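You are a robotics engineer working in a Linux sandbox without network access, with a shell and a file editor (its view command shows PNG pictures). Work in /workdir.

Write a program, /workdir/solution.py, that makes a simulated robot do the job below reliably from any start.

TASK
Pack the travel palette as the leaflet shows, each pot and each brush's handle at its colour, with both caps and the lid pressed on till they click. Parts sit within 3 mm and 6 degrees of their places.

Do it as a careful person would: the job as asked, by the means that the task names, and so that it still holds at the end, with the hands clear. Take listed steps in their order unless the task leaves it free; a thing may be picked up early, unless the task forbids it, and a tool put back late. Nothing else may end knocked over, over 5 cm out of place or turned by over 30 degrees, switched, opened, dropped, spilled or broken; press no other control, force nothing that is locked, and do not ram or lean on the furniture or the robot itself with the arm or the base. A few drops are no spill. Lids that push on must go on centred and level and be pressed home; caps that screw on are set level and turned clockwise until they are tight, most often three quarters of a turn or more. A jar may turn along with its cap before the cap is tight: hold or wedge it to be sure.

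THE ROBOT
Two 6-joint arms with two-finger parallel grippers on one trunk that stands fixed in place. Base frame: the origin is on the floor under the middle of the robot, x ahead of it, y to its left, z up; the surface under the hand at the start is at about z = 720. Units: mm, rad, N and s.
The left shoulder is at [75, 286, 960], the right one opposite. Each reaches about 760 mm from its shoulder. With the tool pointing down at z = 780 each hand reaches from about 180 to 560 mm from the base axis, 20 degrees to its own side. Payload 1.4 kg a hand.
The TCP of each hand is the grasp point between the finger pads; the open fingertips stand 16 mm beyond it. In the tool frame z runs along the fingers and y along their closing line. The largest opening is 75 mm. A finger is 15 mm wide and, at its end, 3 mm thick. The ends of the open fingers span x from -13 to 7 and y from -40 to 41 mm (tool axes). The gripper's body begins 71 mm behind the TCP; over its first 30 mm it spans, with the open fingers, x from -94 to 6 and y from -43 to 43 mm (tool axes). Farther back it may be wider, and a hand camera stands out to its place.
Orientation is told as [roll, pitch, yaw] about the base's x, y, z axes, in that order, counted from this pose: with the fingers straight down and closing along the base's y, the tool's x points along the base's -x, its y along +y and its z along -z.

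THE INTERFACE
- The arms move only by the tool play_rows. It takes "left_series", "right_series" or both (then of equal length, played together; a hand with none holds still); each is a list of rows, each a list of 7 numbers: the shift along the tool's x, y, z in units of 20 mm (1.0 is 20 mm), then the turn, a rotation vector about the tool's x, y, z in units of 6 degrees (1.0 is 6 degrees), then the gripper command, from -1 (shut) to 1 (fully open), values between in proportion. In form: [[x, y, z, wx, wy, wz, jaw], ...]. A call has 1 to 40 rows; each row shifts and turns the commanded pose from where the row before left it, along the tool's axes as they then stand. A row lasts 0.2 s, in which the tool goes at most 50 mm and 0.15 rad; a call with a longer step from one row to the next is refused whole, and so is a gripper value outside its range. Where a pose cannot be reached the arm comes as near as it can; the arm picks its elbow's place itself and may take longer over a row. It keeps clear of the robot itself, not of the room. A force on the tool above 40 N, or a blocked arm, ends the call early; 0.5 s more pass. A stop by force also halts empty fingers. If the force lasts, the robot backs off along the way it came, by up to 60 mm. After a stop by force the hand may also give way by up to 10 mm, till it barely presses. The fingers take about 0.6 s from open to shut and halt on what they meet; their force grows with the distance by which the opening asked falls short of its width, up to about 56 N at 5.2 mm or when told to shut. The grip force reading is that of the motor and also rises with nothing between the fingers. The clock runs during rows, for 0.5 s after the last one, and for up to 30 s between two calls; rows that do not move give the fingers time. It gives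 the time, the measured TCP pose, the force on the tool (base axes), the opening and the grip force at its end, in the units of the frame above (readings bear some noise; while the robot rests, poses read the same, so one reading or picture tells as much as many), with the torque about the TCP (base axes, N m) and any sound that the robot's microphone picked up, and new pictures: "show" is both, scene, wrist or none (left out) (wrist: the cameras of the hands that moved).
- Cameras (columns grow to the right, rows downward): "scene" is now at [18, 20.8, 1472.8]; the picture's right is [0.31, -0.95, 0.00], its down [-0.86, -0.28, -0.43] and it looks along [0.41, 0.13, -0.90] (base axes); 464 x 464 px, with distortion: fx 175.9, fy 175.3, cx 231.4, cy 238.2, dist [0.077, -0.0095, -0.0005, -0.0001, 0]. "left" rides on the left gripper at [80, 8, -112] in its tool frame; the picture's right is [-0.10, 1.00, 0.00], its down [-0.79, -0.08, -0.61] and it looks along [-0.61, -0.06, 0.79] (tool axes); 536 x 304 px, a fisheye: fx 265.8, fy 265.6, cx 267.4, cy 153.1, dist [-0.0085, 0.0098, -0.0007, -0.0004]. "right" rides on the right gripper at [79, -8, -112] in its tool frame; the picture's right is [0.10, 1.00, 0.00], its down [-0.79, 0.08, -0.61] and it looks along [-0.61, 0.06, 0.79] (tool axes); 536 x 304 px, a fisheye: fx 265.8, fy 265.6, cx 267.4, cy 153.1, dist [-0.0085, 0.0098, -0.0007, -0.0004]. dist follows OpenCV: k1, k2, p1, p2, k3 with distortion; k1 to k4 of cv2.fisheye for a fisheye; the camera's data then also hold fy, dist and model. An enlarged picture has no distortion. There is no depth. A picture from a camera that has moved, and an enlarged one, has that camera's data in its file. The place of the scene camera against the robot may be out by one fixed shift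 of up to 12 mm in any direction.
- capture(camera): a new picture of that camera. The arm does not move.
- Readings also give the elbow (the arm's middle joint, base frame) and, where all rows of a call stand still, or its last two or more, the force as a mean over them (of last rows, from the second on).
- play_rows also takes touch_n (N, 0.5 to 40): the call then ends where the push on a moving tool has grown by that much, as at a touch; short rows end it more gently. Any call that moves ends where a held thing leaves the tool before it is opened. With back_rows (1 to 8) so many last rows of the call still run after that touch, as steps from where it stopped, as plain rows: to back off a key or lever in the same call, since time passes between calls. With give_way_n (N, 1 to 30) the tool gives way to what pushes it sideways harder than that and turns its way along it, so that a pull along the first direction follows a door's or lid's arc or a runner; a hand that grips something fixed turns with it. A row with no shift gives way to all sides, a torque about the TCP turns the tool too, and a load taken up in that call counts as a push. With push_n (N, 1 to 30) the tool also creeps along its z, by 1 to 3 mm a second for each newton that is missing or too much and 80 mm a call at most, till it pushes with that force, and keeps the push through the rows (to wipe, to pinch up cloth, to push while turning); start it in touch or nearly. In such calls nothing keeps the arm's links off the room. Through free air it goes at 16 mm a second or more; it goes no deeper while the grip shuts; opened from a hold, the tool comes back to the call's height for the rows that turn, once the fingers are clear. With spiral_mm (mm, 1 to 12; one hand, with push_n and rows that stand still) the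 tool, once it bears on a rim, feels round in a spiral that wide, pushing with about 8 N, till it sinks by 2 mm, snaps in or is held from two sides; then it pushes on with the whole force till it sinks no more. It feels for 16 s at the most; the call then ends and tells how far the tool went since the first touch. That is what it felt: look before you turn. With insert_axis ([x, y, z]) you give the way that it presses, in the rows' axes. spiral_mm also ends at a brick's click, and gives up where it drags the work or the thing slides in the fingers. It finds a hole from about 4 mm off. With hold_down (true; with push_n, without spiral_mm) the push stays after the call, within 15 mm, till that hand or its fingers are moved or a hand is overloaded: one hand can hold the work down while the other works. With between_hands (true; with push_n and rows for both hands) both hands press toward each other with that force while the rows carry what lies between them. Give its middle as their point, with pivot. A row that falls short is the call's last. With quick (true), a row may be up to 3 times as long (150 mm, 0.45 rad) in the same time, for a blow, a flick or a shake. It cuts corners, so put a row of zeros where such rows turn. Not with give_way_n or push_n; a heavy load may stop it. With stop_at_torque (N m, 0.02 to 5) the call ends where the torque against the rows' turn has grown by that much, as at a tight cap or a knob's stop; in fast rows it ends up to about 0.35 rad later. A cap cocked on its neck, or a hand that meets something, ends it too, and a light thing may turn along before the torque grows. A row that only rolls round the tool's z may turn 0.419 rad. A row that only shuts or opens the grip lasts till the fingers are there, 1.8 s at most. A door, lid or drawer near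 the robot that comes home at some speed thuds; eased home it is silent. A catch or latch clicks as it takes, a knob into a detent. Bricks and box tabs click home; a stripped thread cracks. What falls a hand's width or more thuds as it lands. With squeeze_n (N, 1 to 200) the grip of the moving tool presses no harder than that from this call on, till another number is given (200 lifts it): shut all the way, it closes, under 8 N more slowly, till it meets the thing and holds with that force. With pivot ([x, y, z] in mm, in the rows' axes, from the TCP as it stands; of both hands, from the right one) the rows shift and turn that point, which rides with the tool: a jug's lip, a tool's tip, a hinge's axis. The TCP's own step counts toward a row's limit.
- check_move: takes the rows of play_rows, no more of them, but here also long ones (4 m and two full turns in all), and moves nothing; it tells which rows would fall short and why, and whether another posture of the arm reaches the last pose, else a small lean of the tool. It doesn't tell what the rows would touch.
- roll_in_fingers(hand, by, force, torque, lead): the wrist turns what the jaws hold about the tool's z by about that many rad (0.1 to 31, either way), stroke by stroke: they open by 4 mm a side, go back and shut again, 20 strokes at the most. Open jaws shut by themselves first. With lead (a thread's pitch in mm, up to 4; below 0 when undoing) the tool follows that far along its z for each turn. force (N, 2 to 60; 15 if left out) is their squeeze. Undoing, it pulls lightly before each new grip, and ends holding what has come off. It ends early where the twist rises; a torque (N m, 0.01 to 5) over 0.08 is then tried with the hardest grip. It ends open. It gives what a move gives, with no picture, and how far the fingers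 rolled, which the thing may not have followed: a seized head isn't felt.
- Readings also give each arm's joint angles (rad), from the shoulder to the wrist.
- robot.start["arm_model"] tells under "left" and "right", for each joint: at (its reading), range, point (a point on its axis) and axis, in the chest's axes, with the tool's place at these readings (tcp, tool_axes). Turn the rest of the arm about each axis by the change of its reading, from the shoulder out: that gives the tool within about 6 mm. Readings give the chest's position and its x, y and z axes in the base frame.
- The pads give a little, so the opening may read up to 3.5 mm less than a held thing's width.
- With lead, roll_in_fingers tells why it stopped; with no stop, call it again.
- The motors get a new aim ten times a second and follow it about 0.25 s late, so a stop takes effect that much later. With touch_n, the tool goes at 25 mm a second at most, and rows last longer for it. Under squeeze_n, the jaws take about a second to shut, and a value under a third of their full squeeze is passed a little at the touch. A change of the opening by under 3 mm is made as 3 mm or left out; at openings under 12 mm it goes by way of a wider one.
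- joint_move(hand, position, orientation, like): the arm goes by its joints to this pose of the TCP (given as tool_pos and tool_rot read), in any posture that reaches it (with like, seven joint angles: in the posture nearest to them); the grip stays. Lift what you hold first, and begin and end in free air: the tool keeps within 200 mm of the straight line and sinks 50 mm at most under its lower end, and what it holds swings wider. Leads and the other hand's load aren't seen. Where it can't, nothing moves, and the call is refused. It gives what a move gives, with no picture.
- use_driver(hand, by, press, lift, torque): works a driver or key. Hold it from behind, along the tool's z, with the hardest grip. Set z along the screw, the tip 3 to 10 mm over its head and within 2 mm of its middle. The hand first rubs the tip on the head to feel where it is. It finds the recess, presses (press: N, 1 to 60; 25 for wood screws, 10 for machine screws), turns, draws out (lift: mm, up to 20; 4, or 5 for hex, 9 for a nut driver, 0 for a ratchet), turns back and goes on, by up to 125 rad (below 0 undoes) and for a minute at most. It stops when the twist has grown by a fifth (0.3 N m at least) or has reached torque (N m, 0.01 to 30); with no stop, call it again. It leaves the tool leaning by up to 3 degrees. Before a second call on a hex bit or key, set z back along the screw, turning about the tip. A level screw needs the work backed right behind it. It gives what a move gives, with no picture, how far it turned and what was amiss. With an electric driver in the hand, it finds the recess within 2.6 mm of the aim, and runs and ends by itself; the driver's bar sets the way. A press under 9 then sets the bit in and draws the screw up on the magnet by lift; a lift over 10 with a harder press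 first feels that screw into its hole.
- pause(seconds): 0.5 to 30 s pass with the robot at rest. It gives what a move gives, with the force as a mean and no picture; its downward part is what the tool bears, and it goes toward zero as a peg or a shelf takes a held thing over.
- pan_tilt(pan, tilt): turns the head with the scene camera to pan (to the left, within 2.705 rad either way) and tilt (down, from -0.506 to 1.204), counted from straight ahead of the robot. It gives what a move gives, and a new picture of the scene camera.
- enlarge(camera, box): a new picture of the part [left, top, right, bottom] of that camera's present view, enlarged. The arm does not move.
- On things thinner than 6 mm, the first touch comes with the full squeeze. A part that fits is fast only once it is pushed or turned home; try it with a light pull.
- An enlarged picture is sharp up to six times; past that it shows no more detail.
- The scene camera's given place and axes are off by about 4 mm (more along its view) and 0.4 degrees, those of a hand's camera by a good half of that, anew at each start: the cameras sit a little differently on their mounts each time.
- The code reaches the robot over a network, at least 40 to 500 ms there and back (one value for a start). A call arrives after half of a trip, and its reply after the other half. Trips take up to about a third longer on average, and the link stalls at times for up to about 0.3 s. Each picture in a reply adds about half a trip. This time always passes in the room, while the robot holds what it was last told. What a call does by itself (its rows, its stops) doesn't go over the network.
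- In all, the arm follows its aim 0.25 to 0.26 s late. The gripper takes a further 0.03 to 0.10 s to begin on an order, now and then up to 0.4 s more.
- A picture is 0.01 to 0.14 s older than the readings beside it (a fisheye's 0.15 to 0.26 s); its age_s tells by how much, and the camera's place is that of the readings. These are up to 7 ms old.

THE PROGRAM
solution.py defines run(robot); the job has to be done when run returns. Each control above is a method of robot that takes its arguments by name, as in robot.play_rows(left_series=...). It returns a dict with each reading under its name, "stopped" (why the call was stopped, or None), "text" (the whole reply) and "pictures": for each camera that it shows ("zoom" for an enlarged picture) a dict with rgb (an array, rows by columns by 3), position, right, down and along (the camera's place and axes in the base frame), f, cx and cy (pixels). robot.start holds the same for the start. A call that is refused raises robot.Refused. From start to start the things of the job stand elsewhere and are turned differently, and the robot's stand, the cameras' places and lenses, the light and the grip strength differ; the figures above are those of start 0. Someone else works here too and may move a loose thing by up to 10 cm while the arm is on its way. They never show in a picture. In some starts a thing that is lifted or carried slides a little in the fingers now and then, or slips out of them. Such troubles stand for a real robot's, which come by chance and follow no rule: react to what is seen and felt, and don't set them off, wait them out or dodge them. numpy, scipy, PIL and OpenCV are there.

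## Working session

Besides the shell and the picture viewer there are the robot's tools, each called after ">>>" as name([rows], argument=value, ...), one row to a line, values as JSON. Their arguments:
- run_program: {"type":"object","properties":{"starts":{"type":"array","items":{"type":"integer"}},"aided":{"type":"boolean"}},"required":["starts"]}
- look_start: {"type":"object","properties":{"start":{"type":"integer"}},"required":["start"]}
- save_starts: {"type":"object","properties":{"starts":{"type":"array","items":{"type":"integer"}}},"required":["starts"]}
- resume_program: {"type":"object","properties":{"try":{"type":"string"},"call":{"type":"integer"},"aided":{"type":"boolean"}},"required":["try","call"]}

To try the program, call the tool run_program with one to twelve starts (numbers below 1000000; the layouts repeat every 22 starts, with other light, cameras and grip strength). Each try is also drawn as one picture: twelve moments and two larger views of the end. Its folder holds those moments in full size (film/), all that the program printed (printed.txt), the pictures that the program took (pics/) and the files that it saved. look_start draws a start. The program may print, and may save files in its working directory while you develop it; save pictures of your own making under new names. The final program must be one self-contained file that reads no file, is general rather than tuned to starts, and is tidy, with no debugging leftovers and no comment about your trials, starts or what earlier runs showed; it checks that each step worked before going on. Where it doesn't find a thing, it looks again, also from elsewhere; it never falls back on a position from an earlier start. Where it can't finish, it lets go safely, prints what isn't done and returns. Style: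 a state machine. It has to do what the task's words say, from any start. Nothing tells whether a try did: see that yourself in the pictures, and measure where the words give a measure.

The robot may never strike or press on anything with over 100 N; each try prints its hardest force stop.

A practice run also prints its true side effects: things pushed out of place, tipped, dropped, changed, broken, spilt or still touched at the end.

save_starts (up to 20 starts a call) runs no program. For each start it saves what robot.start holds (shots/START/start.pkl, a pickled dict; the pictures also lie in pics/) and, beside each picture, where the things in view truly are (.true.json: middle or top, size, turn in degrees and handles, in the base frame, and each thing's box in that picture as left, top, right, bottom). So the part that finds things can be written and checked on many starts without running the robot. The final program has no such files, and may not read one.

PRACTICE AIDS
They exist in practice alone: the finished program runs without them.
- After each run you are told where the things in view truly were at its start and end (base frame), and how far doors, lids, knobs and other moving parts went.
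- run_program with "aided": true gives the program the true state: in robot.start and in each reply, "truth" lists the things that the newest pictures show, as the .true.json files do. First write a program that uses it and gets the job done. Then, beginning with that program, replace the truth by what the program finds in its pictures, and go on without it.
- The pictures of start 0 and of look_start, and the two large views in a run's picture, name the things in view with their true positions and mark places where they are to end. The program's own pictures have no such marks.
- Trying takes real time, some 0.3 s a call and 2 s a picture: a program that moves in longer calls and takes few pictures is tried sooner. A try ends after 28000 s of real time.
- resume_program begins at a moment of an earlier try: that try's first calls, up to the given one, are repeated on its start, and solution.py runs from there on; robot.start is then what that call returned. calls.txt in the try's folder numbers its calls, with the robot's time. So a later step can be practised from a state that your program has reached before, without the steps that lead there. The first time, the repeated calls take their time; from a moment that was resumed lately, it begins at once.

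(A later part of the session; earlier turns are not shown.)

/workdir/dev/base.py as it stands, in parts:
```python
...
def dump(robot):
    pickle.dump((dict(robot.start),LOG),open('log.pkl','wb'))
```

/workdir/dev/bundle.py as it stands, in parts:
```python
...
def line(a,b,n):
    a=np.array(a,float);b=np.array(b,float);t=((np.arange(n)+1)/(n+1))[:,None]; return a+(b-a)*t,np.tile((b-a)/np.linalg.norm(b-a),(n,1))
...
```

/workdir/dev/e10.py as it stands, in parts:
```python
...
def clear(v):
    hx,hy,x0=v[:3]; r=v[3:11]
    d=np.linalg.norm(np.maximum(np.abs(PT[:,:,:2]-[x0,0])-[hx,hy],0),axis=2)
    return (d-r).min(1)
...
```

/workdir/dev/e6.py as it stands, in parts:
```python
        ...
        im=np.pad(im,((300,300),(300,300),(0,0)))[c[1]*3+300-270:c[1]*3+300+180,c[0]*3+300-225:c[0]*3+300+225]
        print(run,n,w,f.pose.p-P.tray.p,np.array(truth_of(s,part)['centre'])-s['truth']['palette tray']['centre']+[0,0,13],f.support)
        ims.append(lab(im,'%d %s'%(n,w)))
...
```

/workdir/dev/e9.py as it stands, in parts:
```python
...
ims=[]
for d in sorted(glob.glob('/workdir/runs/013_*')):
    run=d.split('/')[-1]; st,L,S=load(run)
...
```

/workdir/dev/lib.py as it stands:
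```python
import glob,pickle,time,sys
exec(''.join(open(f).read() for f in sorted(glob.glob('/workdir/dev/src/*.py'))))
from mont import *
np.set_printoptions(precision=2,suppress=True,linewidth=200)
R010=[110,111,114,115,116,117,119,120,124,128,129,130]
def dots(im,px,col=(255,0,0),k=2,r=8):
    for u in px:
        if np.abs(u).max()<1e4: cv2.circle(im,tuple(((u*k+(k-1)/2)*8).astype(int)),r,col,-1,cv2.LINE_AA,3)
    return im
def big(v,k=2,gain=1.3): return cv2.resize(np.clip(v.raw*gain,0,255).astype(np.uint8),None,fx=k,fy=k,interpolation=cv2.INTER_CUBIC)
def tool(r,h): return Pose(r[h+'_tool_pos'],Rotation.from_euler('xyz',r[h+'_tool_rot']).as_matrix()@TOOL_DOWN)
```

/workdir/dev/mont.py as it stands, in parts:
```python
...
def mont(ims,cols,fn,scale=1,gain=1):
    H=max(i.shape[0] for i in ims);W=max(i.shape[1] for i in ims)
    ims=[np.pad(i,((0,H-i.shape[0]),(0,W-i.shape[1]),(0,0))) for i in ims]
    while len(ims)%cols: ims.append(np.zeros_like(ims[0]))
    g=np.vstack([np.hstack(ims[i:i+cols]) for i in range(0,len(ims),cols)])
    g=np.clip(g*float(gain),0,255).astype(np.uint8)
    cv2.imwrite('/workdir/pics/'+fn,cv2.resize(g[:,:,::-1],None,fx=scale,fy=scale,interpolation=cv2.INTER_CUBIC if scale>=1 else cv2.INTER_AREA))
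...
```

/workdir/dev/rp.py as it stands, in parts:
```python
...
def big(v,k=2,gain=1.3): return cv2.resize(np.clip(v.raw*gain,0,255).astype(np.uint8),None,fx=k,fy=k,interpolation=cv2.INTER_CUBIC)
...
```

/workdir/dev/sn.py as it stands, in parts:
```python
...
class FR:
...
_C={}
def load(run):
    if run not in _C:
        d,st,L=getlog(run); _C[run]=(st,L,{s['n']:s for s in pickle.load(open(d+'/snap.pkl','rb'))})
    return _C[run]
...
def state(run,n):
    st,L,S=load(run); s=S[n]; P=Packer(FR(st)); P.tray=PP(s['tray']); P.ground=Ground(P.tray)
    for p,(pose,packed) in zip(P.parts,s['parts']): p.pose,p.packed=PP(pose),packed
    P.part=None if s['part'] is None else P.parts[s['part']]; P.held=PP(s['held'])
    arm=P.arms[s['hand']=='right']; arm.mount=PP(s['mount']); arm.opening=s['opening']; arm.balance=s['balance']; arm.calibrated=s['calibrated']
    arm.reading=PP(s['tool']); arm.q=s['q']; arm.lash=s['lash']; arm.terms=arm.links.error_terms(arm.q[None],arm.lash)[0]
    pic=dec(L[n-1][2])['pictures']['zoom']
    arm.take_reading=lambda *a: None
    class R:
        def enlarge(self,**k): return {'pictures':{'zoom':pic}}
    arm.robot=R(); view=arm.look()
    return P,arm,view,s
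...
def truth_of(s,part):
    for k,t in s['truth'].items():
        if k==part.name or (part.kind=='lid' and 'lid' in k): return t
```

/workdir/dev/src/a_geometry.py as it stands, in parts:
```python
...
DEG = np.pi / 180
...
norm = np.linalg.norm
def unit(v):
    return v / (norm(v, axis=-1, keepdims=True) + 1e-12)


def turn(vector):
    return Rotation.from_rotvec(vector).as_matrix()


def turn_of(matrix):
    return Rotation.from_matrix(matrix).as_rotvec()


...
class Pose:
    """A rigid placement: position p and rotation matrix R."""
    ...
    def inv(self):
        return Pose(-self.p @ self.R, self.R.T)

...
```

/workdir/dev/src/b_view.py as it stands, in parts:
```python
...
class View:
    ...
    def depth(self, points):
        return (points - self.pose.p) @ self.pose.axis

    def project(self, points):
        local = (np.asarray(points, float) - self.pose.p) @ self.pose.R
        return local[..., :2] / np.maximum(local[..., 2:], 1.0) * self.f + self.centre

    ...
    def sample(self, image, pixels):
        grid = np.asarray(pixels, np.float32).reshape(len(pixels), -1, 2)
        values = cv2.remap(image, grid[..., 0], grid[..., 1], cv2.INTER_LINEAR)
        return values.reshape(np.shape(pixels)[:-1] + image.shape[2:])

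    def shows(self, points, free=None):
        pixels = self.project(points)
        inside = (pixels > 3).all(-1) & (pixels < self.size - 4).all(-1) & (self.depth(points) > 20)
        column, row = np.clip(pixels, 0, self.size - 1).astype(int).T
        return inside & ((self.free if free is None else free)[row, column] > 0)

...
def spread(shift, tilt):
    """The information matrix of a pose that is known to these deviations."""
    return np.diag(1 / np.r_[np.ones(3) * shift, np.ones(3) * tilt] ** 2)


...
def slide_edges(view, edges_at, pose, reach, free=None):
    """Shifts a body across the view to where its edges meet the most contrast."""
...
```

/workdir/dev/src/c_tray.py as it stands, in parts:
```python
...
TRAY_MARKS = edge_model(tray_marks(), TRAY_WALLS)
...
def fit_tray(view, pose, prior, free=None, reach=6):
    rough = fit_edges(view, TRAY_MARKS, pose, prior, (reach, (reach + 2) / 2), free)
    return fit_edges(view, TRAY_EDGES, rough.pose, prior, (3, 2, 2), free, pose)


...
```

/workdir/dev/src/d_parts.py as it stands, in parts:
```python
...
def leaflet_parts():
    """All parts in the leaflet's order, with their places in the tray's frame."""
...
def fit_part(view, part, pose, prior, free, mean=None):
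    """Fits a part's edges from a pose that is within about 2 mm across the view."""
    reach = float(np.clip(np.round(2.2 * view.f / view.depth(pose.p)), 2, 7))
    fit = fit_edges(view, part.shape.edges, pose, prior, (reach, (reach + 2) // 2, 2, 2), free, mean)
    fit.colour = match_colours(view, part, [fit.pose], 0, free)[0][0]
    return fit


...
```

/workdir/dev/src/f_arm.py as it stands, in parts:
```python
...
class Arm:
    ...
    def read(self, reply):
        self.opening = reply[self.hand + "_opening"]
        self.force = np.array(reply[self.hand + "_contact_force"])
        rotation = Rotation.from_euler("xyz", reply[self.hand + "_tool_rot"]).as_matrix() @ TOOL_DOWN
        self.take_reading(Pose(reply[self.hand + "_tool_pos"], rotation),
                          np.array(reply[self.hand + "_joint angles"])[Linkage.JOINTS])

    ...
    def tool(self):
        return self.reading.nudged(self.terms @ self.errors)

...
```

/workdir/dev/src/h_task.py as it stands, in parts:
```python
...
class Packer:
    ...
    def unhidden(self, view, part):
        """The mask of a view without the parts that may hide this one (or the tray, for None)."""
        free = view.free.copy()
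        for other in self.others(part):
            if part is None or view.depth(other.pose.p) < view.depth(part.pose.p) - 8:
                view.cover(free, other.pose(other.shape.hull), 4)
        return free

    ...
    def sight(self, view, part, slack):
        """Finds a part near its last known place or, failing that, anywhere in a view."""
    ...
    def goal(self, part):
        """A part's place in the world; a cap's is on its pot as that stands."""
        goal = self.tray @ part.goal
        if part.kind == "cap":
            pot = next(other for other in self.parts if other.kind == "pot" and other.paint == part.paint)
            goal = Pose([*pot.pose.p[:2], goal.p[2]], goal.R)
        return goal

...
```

View /workdir/pics/m.png

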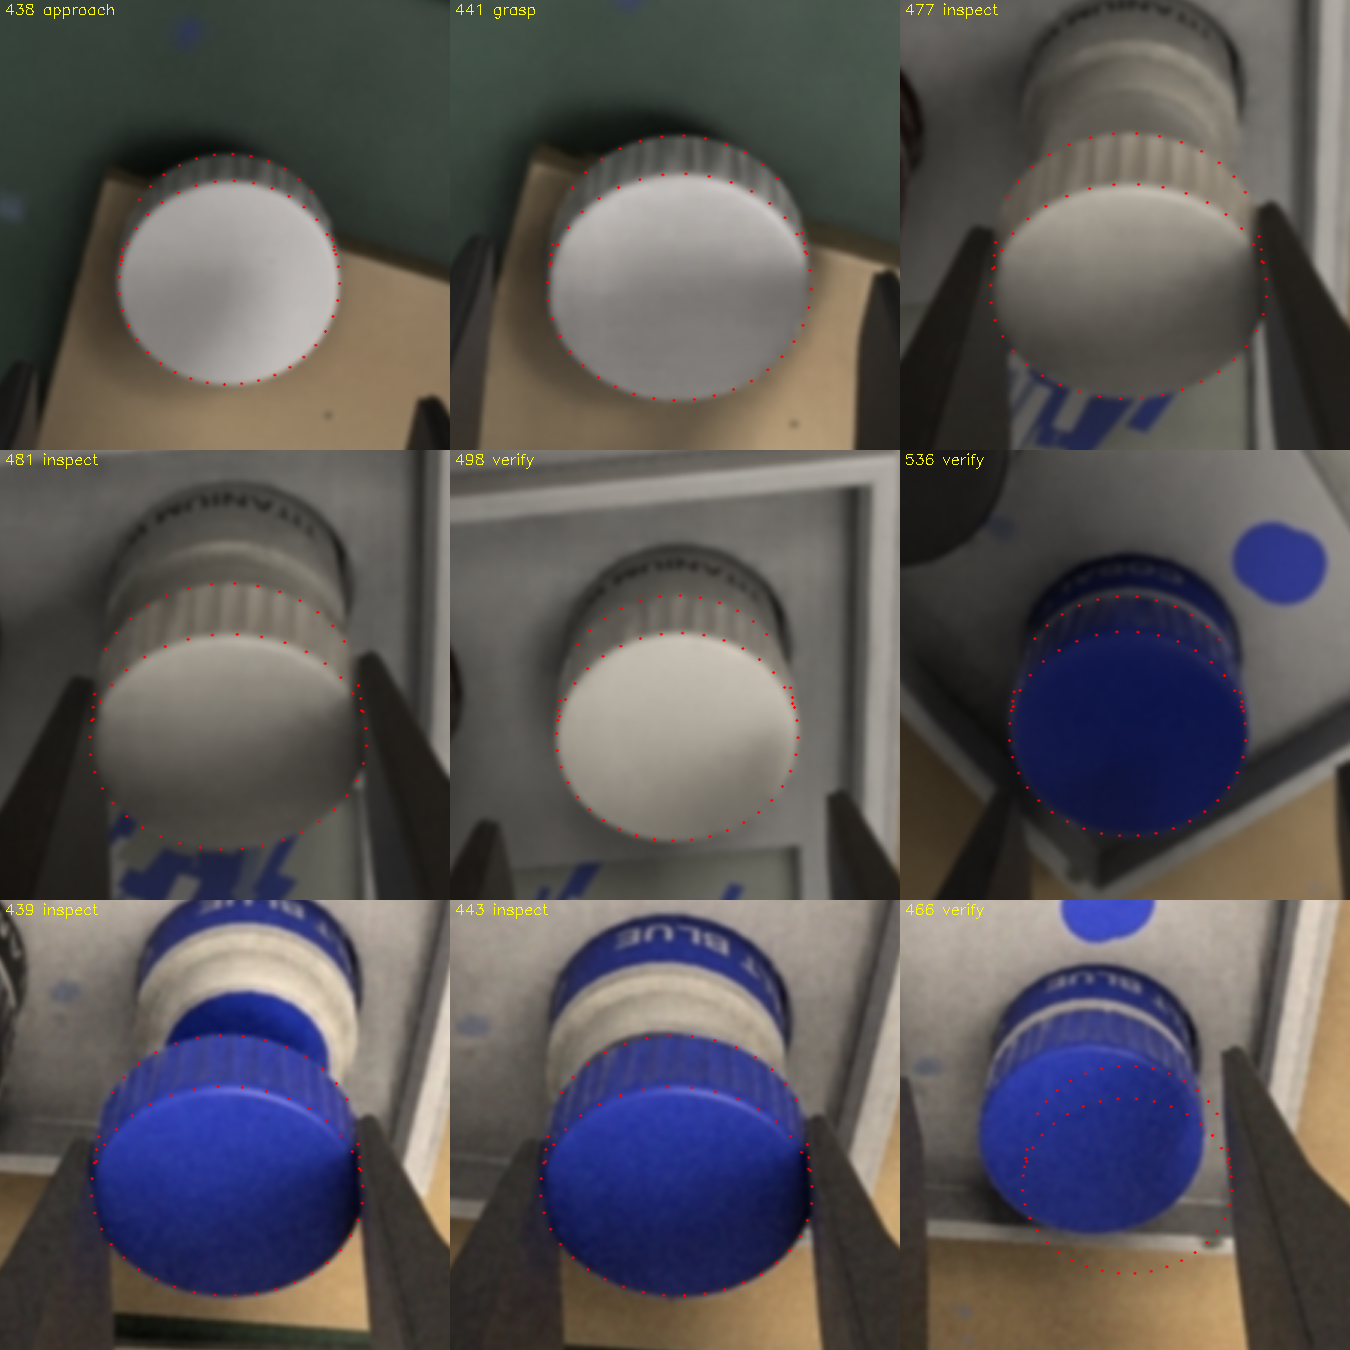

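```bash
cd /workdir/dev; cat > e12.py <<'E'
"""collect anchored views with the truth of every visible part in the tray's frame"""
from sn import *
import sn
out=[]
for d in sorted(glob.glob('/workdir/runs/013_*')):
    run=d.split('/')[-1]; st,L,S=load(run); t0=[t for t in st['truth'] if t['name']=='palette tray'][0]
    for n,s in S.items():
        w=s['where'][-1]
        if w=='calibrate': continue
        tr={t['name']:t for t in L[n-1][2]['truth']}; tt=s['truth']['palette tray']
        P,arm,v,s=state(run,n)
        free=P.unhidden(v,None)
        if v.shows(TRAY_MARKS(P.tray,v.pose.p)[0],free).sum()<50: continue
        f=fit_tray(v,slide_edges(v,TRAY_MARKS,P.tray,14,free),spread(10,.04),free)
        if f.support<.7 or f.matched<100: continue
        T=Pose([*tt['centre'][:2],729],turn(Z*(tt['yaw']+90)*DEG)); still=tt['centre']==t0['centre'] and tt['yaw']==-90
        part=P.part; t=truth_of(s,part); pose=arm.tool@P.held if w=='inspect' else part.pose
        if pose is None: continue
        out.append((run,n,w,P.parts.index(part),(f.pose.p,f.pose.R),T.inv(t['centre']),t['tilt'],t['yaw']-tt['yaw'],still,f.information))
    sn._C.clear()
pickle.dump(out,open('/workdir/dev/anch.pkl','wb')); print(len(out))
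E
OMP_NUM_THREADS=1 python e12.py; cat > e13.py <<'E'
from sn import *
import sn,collections,sys
A=pickle.load(open('anch.pkl','rb')); G=collections.defaultdict(list); last=None
for run,n,w,i,T,c,tilt,yaw,still,info in A:
    if run!=last: sn._C.clear(); last=run
    P,arm,v,s=state(run,n); part=P.part; T=Pose(*T)
    pose=arm.tool@P.held if w=='inspect' else part.pose
    free=v.free if w=='inspect' else P.unhidden(v,part)
    f=max([fit_part(v,part,p,spread(6,.05),free) for p in [pose,slide_edges(v,part.shape.edges,pose,12,free)]],key=lambda f:f.support)
    if f.support<.6: continue
    e=T.inv(f.pose.p)-c; r=unit((f.pose.p-v.pose.p)*[1,1,0]); ray=unit(f.pose.p-v.pose.p)
    if part.kind=='pot' and part.paint in('white','blue'): e[2]-=1.85
    ax=T.R.T@f.pose.axis
    k=part.name if part.slim else part.kind+(' open' if part.paint in('white','blue') and part.kind=='pot' else '')
    if part.slim: print(run[4:],n,w,part.name,e,'tilt',np.degrees(np.arccos(ax[2])).round(1),tilt,'yaw',(np.degrees(np.arctan2(ax[1],ax[0])) if part.kind=='brush' else np.degrees(turn_of(T.R.T@f.pose.R)[2])).round(1),yaw,still)
    if still or part.kind=='cap': G[k,w].append([e@r,e@np.cross(Z,r),e[2],e@ray/norm(f.pose.p-v.pose.p)*100,np.degrees(ax@r),np.degrees(ax@np.cross(Z,r))])
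for k,v in sorted(G.items()): print(k,len(v),'mean rad,tan,z,ray%,tilt',np.mean(v,0),'sd',np.std(v,0))
E
OMP_NUM_THREADS=1 python e13.py
```

```text
Traceback (most recent call last):
  File "/workdir/dev/e12.py", line 6, in <module>
    run=d.split('/')[-1]; st,L,S=load(run); t0=[t for t in st['truth'] if t['name']=='palette tray'][0]
                                               ~~~~~~~~~~~~~~~~~~~~~~~~~~~~~~~~~~~~~~~~~~~~~~~~~~~~~^^^
IndexError: list index out of range
Traceback (most recent call last):
  File "/workdir/dev/e13.py", line 3, in <module>
    A=pickle.load(open('anch.pkl','rb')); G=collections.defaultdict(list); last=None
                  ~~~~^^^^^^^^^^^^^^^^^
FileNotFoundError: [Errno 2] No such file or directory: 'anch.pkl'
```

```bash
cd /workdir/dev; sed -i "s/t0=\[t for t in st\['truth'\] if t\['name'\]=='palette tray'\]\[0\]/t0=S[min(S)]['truth']['palette tray']/" e12.py; OMP_NUM_THREADS=1 python e12.py; OMP_NUM_THREADS=1 python e13.py
```

```text
281
start0 547 inspect short flat brush [ 3.89 -1.11 -0.8 ] tilt 89.6 90 yaw 0.3 0.0 False
start0 551 inspect short flat brush [ 5.37 -0.72 -1.56] tilt 90.3 91 yaw -0.1 -1.0 False
start0 563 verify short flat brush [ 6.87 -0.18 -4.48] tilt 88.5 90 yaw -0.1 -1.0 False
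start0 574 inspect fan blender brush [ 0.95 -0.81  0.02] tilt 89.9 91 yaw 0.7 0.0 False
start0 578 inspect fan blender brush [ 1.47 -0.7  -0.57] tilt 89.7 91 yaw -0.1 0.0 False
start0 589 verify fan blender brush [ 1.99 -0.14 -2.54] tilt 86.5 90 yaw -0.2 -1.0 False
start0 601 inspect sable brush [ 0.9  -0.67  0.84] tilt 89.5 90 yaw 0.1 0.0 False
start0 605 inspect sable brush [ 1.02 -0.58 -0.39] tilt 88.8 89 yaw -0.1 0.0 False
start0 612 inspect sable brush [ 1.59 -0.47  0.79] tilt 90.6 91 yaw 0.1 0.0 False
start0 616 inspect sable brush [ 0.71 -0.3   0.86] tilt 91.0 92 yaw 0.1 -1.0 False
start0 628 verify sable brush [-0.47 -1.03  4.45] tilt 92.8 90 yaw 0.4 0.0 False
start0 643 inspect lid [ 0.83  0.91 16.44] tilt 1.7 1 yaw -89.9 0.0 False
start0 646 inspect lid [ 0.15  1.41 16.24] tilt 1.0 2 yaw -91.9 -1.0 False
start0 668 verify lid [ 0.58  1.22 18.22] tilt 2.1 0 yaw -90.0 0.0 False
start8 495 verify short flat brush [ 0.26  7.63 -5.24] tilt 90.6 90 yaw -1.2 0.0 False
start8 510 inspect fan blender brush [1.16 0.78 0.34] tilt 88.6 89 yaw -0.9 -1.0 False
('cap', 'inspect') 7 mean rad,tan,z,ray%,tilt [-1.36 -0.12  1.3  -1.24  0.38  0.07] sd [0.95 0.48 0.58 0.67 1.48 0.35]
('cap', 'verify') 3 mean rad,tan,z,ray%,tilt [-1.93  0.01  3.24 -2.16  0.34 -0.1 ] sd [0.36 0.13 0.9  0.55 0.41 0.69]
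('pot', 'approach') 16 mean rad,tan,z,ray%,tilt [-0.09 -0.16  1.08 -0.53  0.43 -1.61] sd [0.62 0.42 0.74 0.48 2.33 5.54]
('pot', 'grasp') 7 mean rad,tan,z,ray%,tilt [-0.39 -0.1   0.96 -0.66  0.94 -3.77] sd [0.52 0.52 0.44 0.36 2.2  9.4 ]
('pot', 'inspect') 123 mean rad,tan,z,ray%,tilt [-0.6  -0.17  0.86 -0.7   1.08 -0.1 ] sd [0.63 0.32 0.44 0.46 7.24 0.62]
('pot', 'verify') 53 mean rad,tan,z,ray%,tilt [-0.25 -0.08  1.15 -0.63  0.46 -0.17] sd [1.   0.38 0.77 0.69 7.94 0.58]
('pot open', 'approach') 3 mean rad,tan,z,ray%,tilt [-0.08 -0.19  1.76 -0.86 -0.39 -0.2 ] sd [0.23 0.33 0.16 0.06 0.07 0.08]
('pot open', 'grasp') 3 mean rad,tan,z,ray%,tilt [ 0.09 -0.1   1.19 -0.6  -0.03 -0.24] sd [0.11 0.31 0.23 0.16 0.11 0.15]
('pot open', 'inspect') 28 mean rad,tan,z,ray%,tilt [-0.7   0.1   0.86 -0.78  0.51  0.15] sd [0.88 0.43 0.5  0.58 0.56 0.4 ]
('pot open', 'verify') 10 mean rad,tan,z,ray%,tilt [-0.24  0.07  1.52 -0.83  0.07  0.16] sd [0.78 0.33 0.57 0.51 0.6  0.49]
```

```bash
cd /workdir/dev; cat > e14.py <<'E'
from sn import *
import sn
ims={}
for run in ('013_start0','013_start8','013_start7','013_start4','013_start10','013_start1','013_start20'):
    st,L,S=load(run); t0=S[min(S)]['truth']['palette tray']
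    for n,s in S.items():
        tr={t['name']:t for t in L[n-1][2]['truth']}; tt=s['truth']['palette tray']
        if tt['centre']!=t0['centre'] or tt['yaw']!=-90 or not any('brush' in k for k in tr): continue
        P,arm,v,s=state(run,n); free=P.unhidden(v,None)
        want=[p for p in P.parts if p.kind=='brush' and p.name in tr and p.pose is not None and v.shows(p.pose([[0,0,-97],[0,0,0],[0,0,60]])).all()]
        if not want or v.shows(TRAY_MARKS(P.tray,v.pose.p)[0],free).sum()<30: continue
        f=fit_tray(v,slide_edges(v,TRAY_MARKS,P.tray,14,free),spread(10,.04),free)
        if f.support<.7 or f.matched<100: continue
        for p in want:
            c=np.array(tr[p.name]['centre'])-[*tt['centre'][:2],729]
            if abs(tr[p.name]['yaw']+90)>0: continue
            g=np.stack(np.meshgrid(np.arange(-105,105,1/7),np.arange(-10,10,1/7),[0]),-1)[:,:,0]+[c[0],c[1],c[2]]
            im=np.clip(v.sample(v.raw,v.project(f.pose(g)))*1.4,0,255).astype(np.uint8)
            for x in range(-100,101,10): cv2.line(im,(int((x+105)*7),128),(int((x+105)*7),140),(255,255,0) if x%50 else (255,0,0))
            ims.setdefault(p.name,[]).append((-abs(unit(f.pose(c)-v.pose.p)[2])+v.depth(f.pose(c))/400,lab(im,'%s %d %s'%(run[4:],n,c))))
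    sn._C.clear()
print({k:len(v) for k,v in ims.items()})
mont([im for k,v in ims.items() for _,im in sorted(v,key=lambda a:a[0])[:3]],1,'m.png')
E
OMP_NUM_THREADS=1 python e14.py
```

```text
{'fan blender brush': 23, 'short flat brush': 9}
```

View /workdir/pics/m.png

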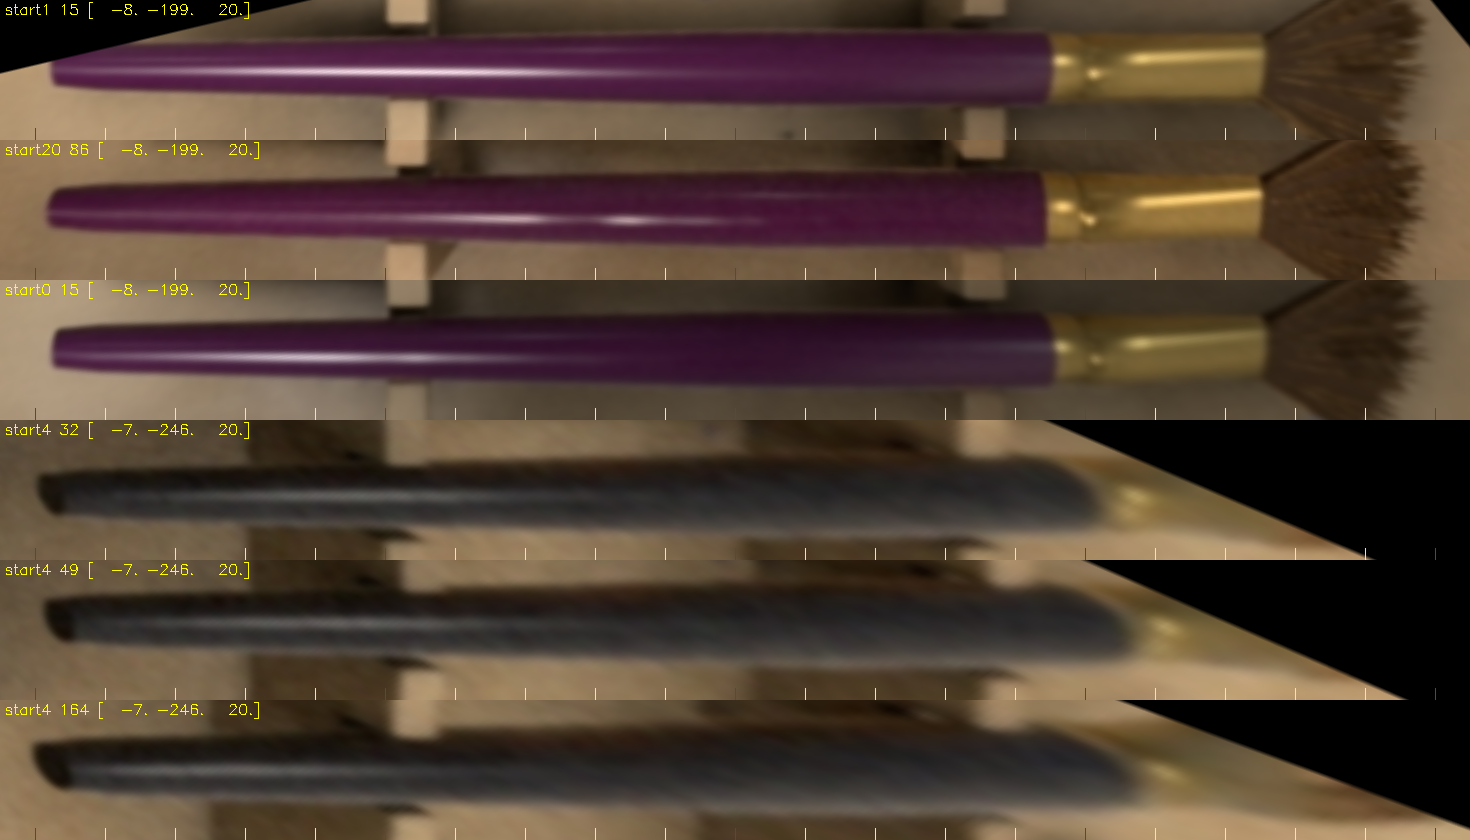

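```bash
cd /workdir/dev; cat > e15.py <<'E'
from sn import *
import sn
ims=[]
for run in ('013_start0','013_start8'):
    st,L,S=load(run)
    for n,s in S.items():
        if s['part'] not in (10,11,12) or s['where'][-1] not in('approach','verify'): continue
        P,arm,v,s=state(run,n); part=P.part; t=truth_of(s,part); tt=s['truth']['palette tray']; free=P.unhidden(v,None); T=None
        if v.shows(TRAY_MARKS(P.tray,v.pose.p)[0],free).sum()>30:
            f=fit_tray(v,slide_edges(v,TRAY_MARKS,P.tray,14,free),spread(10,.04),free)
            if f.support>.7: T=f.pose
        anch=T is not None; T=T or P.tray
        fit=P.sight(v,part,15)
        if not fit: continue
        z=t['centre'][2]-729; q=T.inv@fit.pose; eye=T.inv(v.pose.p); c=eye+(q.p-eye)*(z-eye[2])/(q.p[2]-eye[2]); a=unit(q.axis*[1,1,0])
        g=np.stack(np.meshgrid(np.arange(-105,105,1/7),np.arange(-8,8,1/7)),-1); g=c+g[...,:1]*a+g[...,1:]*np.cross(Z,a)
        im=np.clip(v.sample(v.raw,v.project(T(g)))*1.4,0,255).astype(np.uint8)
        for x in range(-100,101,5): cv2.line(im,(int((x+105)*7),100+5*(x%10>0)),(int((x+105)*7),140),(255,255,0) if x%50 else (255,0,0))
        ims.append(lab(im,'%s %d %s anch %s c %s true %s eye x %.0f'%(run[4:],n,s['where'][-1],anch,c.round(1),np.array(t['centre'])-[*tt['centre'][:2],729],eye[0]-c[0])))
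    sn._C.clear()
mont(ims,1,'m.png')
E
OMP_NUM_THREADS=1 python e15.py
```

```text
(no output)
```

View /workdir/pics/m.png

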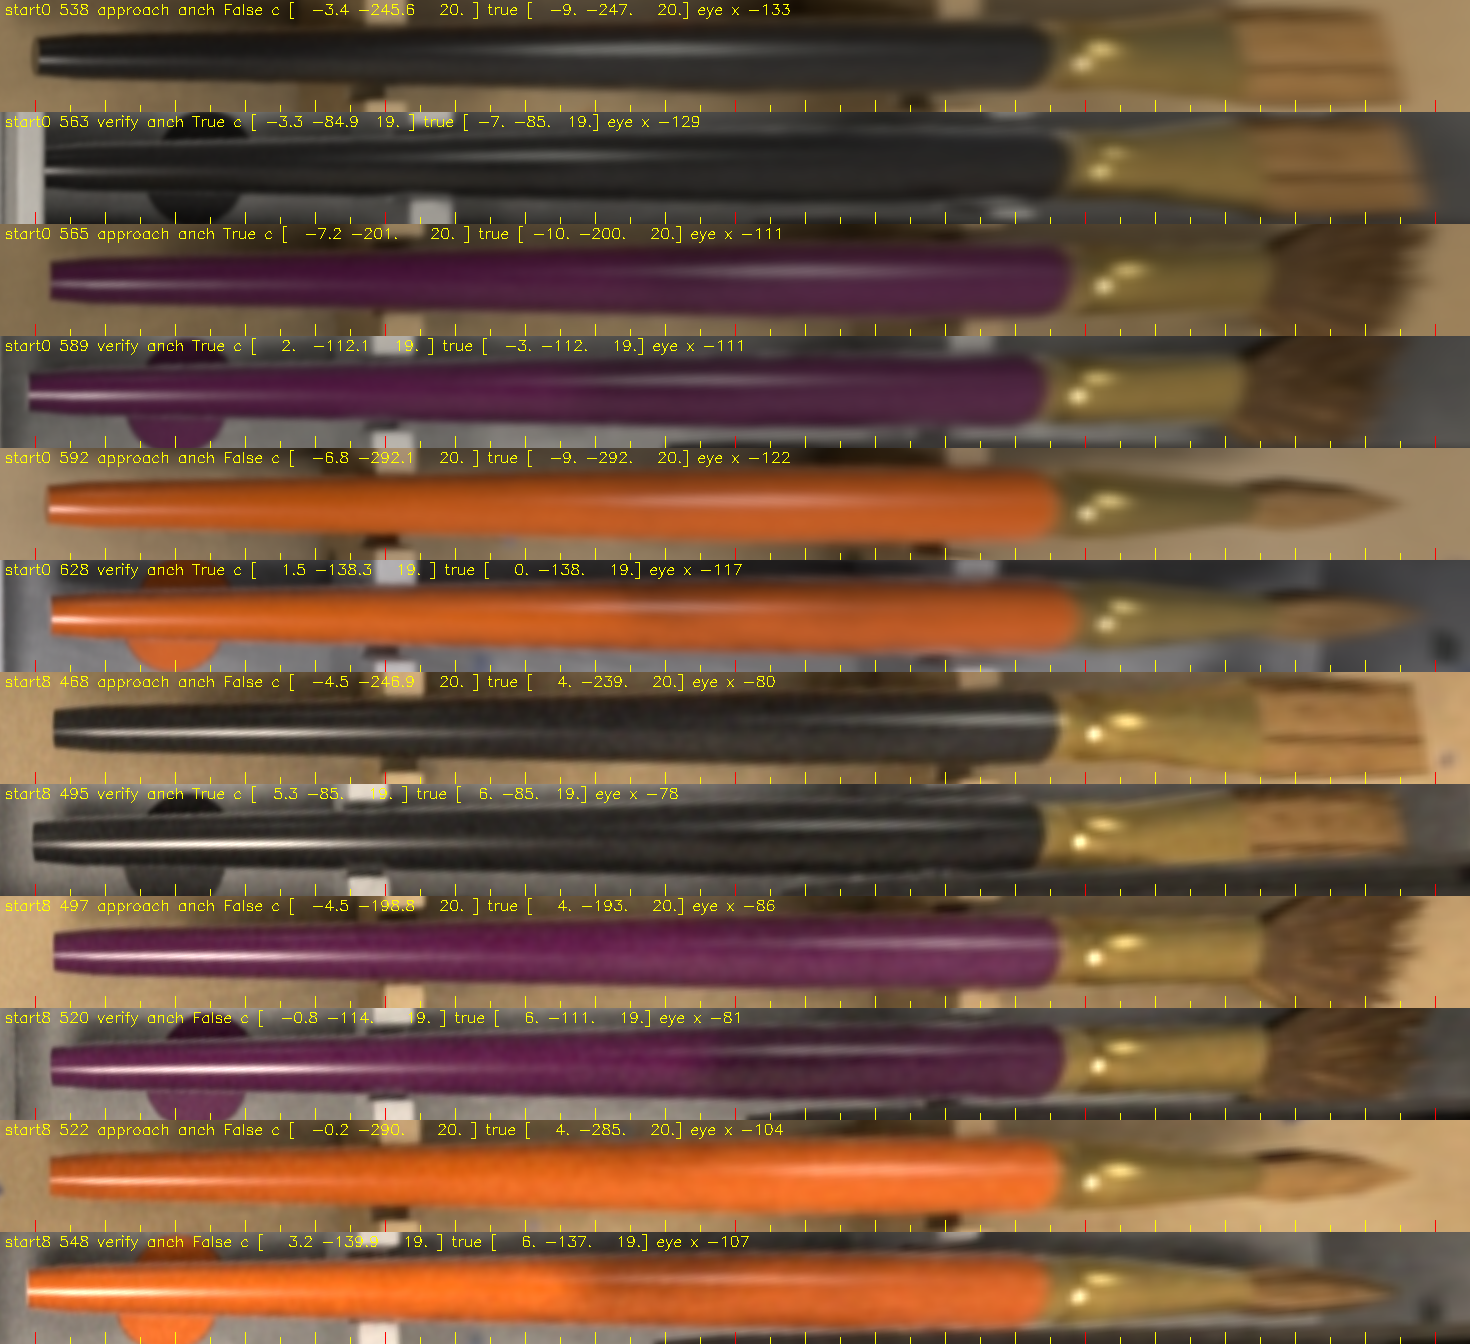

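```bash
cd /workdir/dev; cat > e6.py <<'E'
from sn import *
ims=[]
for run in ('013_start0','013_start8'):
    S=load(run)[2]
    for n in [n for n,s in S.items() if s['part']==13 and s['where'][-1] in('approach','inspect','verify')][:4]:
        P,arm,v,s=state(run,n)
        if len(ims) in(1,4) and 0: continue
        ims.append(lab(big(v,1,1.25),'%s %d %s'%(run[4:],n,s['where'][-1])))
mont([ims[i] for i in (0,2,3,4,6,7)],3,'m.png')
E
python e6.py
```

```text
(no output)
```

View /workdir/pics/m.png

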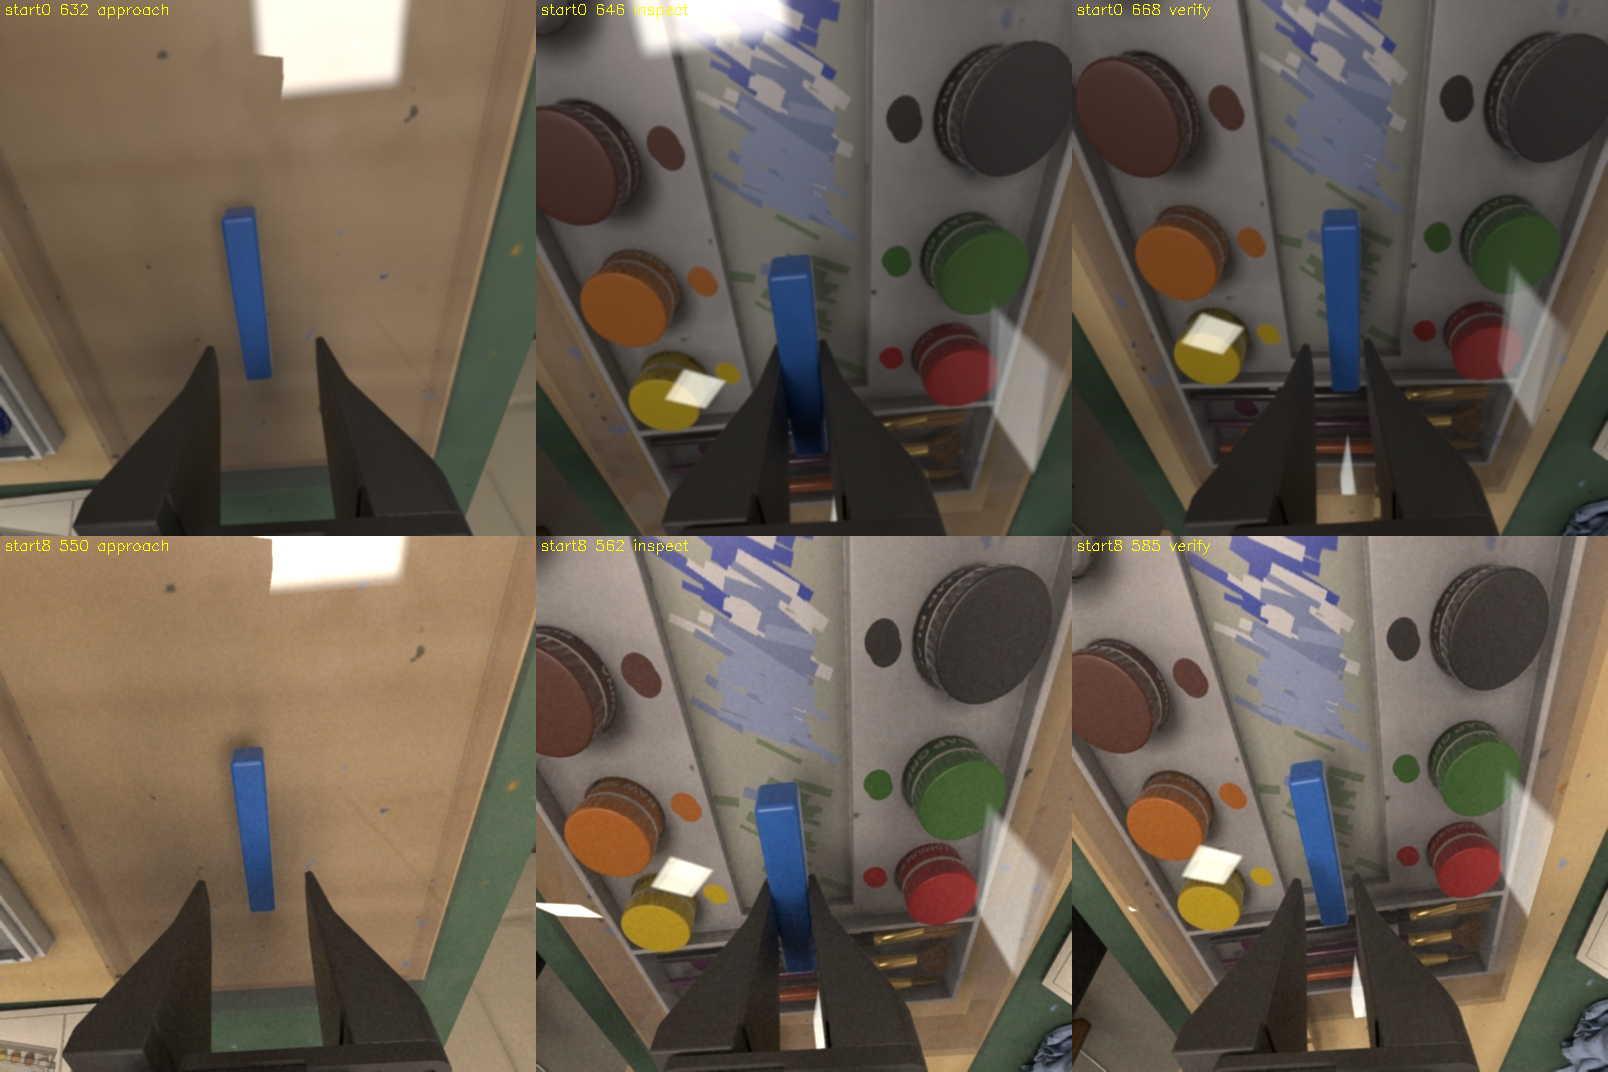

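```bash
cd /workdir/dev
cat > e16.py <<'E'
from sn import *
import re,sn
for d in sorted(glob.glob('/workdir/runs/013_*')):
    run=d.split('/')[-1]; st,L,S=load(run)
    for m in re.finditer(r'#(\d+) lower from \[(.*?)\] to \[(.*?)\] F \[(.*?)\]',open(d+'/debug.txt').read()):
        n=int(m[1]); to=np.array(m[3].split(),float)
        if to[2]>-4: continue
        k=max(i for i in S if i<n); s=S[k]; part=leaflet_parts()[s['part']]; t=truth_of(s,part); tt=s['truth']['palette tray']
        T=Pose([*tt['centre'][:2],729],turn(Z*(tt['yaw']+90)*DEG)); h=s['hand']
        true_off=T.inv(t['centre'])-part.goal.p
        def rp(i): 
            while 'time_s' not in L[i-1][2]: i-=1
            return np.array(L[i-1][2][h+'_tool_pos'])
        print(run[4:],n,h[0],part.name[:12],s['final'],'believed',-to[:3],'true',(true_off+rp(n)-rp(k)),'F',m[4],'z',[round(rp(i)[2]-rp(n)[2],1) for i in range(n-5,n)])
    sn._C.clear()
E
python e16.py
```

```text
start0 291 r raw sienna p True believed [ 0.2  2.5 10.2] true [1.5  3.38 7.75] F  0.2 -0.4  2.6 z [np.float64(5.5), np.float64(5.4), np.float64(4.5), np.float64(1.7), np.float64(1.4)]
start0 356 l burnt sienna True believed [ 2.1 -0.3 11.3] true [ 2.3  -0.79  9.65] F -1.5  1.5  4.  z [np.float64(3.7), np.float64(2.5), np.float64(2.8), np.float64(1.1), np.float64(0.2)]
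start0 488 l white pot ca True believed [0.3 0.2 4.1] true [ 3.   -0.76  0.9 ] F -0.2  0.3  4.9 z [np.float64(8.5), np.float64(7.1), np.float64(6.3), np.float64(3.9), np.float64(0.2)]
start0 610 r sable brush True believed [ 1.9  2.  14.3] true [-0.2  2.3 12.2] F -2.5 -1.4  0.7 z [np.float64(-4.2), np.float64(1.6), np.float64(-1.8), np.float64(-7.1), np.float64(-3.1)]
start0 653 l lid True believed [1.4 0.7 9.8] true [ 1.   0.2 -7.2] F 2.  0.  2.5 z [np.float64(3.6), np.float64(3.4), np.float64(3.4), np.float64(0.7), np.float64(0.3)]
start1 157 l lamp black p True believed [ 0.4 -0.5  6.5] true [ 0.4  -1.09  5.05] F -1.8  0.2  0.5 z [np.float64(5.6), np.float64(4.8), np.float64(5.2), np.float64(6.4), np.float64(1.6)]
start1 338 r titanium whi True believed [ 0.5  2.5 12.6] true [0.8  4.34 8.85] F 3.7 6.3 3.1 z [np.float64(2.4), np.float64(2.5), np.float64(2.5), np.float64(1.5), np.float64(-0.1)]
start1 350 r titanium whi True believed [ 0.2 -0.1 11.5] true [0.3  1.74 7.25] F -0.7 -1.3 -0.3 z [np.float64(-0.6), np.float64(6.8), np.float64(1.6), np.float64(1.9), np.float64(1.0)]
start1 361 r titanium whi True believed [ 0.8  0.5 11.4] true [1.3  2.34 7.55] F -1.8 -3.7  0.3 z [np.float64(5.8), np.float64(3.0), np.float64(2.9), np.float64(3.3), np.float64(0.1)]
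start13 43 r cadmium red  True believed [-0.   0.7 10. ] true [0.4  1.35 7.25] F -2.3 -2.2  1.1 z [np.float64(2.7), np.float64(2.7), np.float64(5.4), np.float64(3.9), np.float64(3.9)]
start13 56 r cadmium red  True believed [0.  0.2 6.5] true [1.   1.15 4.75] F -0.1  0.6  0.7 z [np.float64(6.3), np.float64(10.7), np.float64(5.3), np.float64(6.8), np.float64(2.9)]
start13 382 r titanium whi True believed [ 0.3  3.5 12.7] true [1.7  4.84 8.85] F 3.2 4.3 1.9 z [np.float64(1.6), np.float64(2.5), np.float64(2.5), np.float64(2.3), np.float64(0.4)]
start19 73 l cadmium red  True believed [ 2.5 -0.4 12.6] true [ 2.6  -0.75 10.25] F  2.9 -0.6  2.7 z [np.float64(3.1), np.float64(3.1), np.float64(3.0), np.float64(1.8), np.float64(1.4)]
start4 135 l sap green po True believed [ 0.4 -0.3 11.2] true [ 1.8  -0.82  9.85] F 2.4 0.8 2.9 z [np.float64(-1.8), np.float64(5.2), np.float64(3.0), np.float64(0.5), np.float64(0.1)]
start4 202 l lamp black p True believed [ 0.6 -0.2 10.5] true [ 1.9  -1.09 10.25] F 0.3 0.4 0.3 z [np.float64(0.3), np.float64(1.2), np.float64(4.3), np.float64(1.9), np.float64(1.9)]
start5 42 r cadmium red  True believed [ 0.7  1.2 11.6] true [1.3  1.25 9.95] F -0.1 -0.1 -0.5 z [np.float64(-1.6), np.float64(1.5), np.float64(3.8), np.float64(3.1), np.float64(0.8)]
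start5 55 r cadmium red  True believed [-0.5  0.7  8. ] true [0.4  1.95 6.25] F  0.5  1.3 -0.5 z [np.float64(3.5), np.float64(4.5), np.float64(5.9), np.float64(6.4), np.float64(0.1)]
start5 91 r sap green po True believed [ 0.5  1.4 12.7] true [ 0.2   2.18 11.05] F  2.9  2.4 -0.2 z [np.float64(4.3), np.float64(4.1), np.float64(-5.9), np.float64(2.2), np.float64(2.8)]
start8 41 l cadmium red  True believed [ 2.2 -0.1 12.9] true [ 2.8   0.75 11.25] F  1.4 -1.   3.7 z [np.float64(-0.2), np.float64(-0.5), np.float64(-0.2), np.float64(0.6), np.float64(0.9)]
start8 54 l cadmium red  True believed [ 2.4 -0.7 12.3] true [ 3.9  -0.25  9.85] F -0.7 -0.2  2.7 z [np.float64(0.6), np.float64(0.8), np.float64(2.8), np.float64(1.6), np.float64(0.2)]
start8 66 l cadmium red  True believed [ 3.1  0.4 12.7] true [ 4.8   1.75 10.35] F  0.8 -0.5  1.  z [np.float64(1.1), np.float64(1.6), np.float64(-1.6), np.float64(0.1), np.float64(0.8)]
start8 90 l cadmium red  True believed [ 1.9  0.1 12.3] true [ 2.1   0.55 10.25] F 0.7 1.  3.3 z [np.float64(4.6), np.float64(0.1), np.float64(0.1), np.float64(0.9), np.float64(0.5)]
start8 449 l blue pot cap True believed [ 1.2  0.5 10.5] true [ 2.8  -1.16  7.8 ] F 3.9 1.7 1.4 z [np.float64(2.8), np.float64(2.6), np.float64(0.8), np.float64(0.7), np.float64(0.2)]
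start8 569 l lid True believed [ 1.2 -1.3  8.9] true [ 5.9  -0.56 -9.3 ] F -1.5  0.2  6.5 z [np.float64(5.4), np.float64(4.9), np.float64(5.0), np.float64(3.9), np.float64(0.9)]
```

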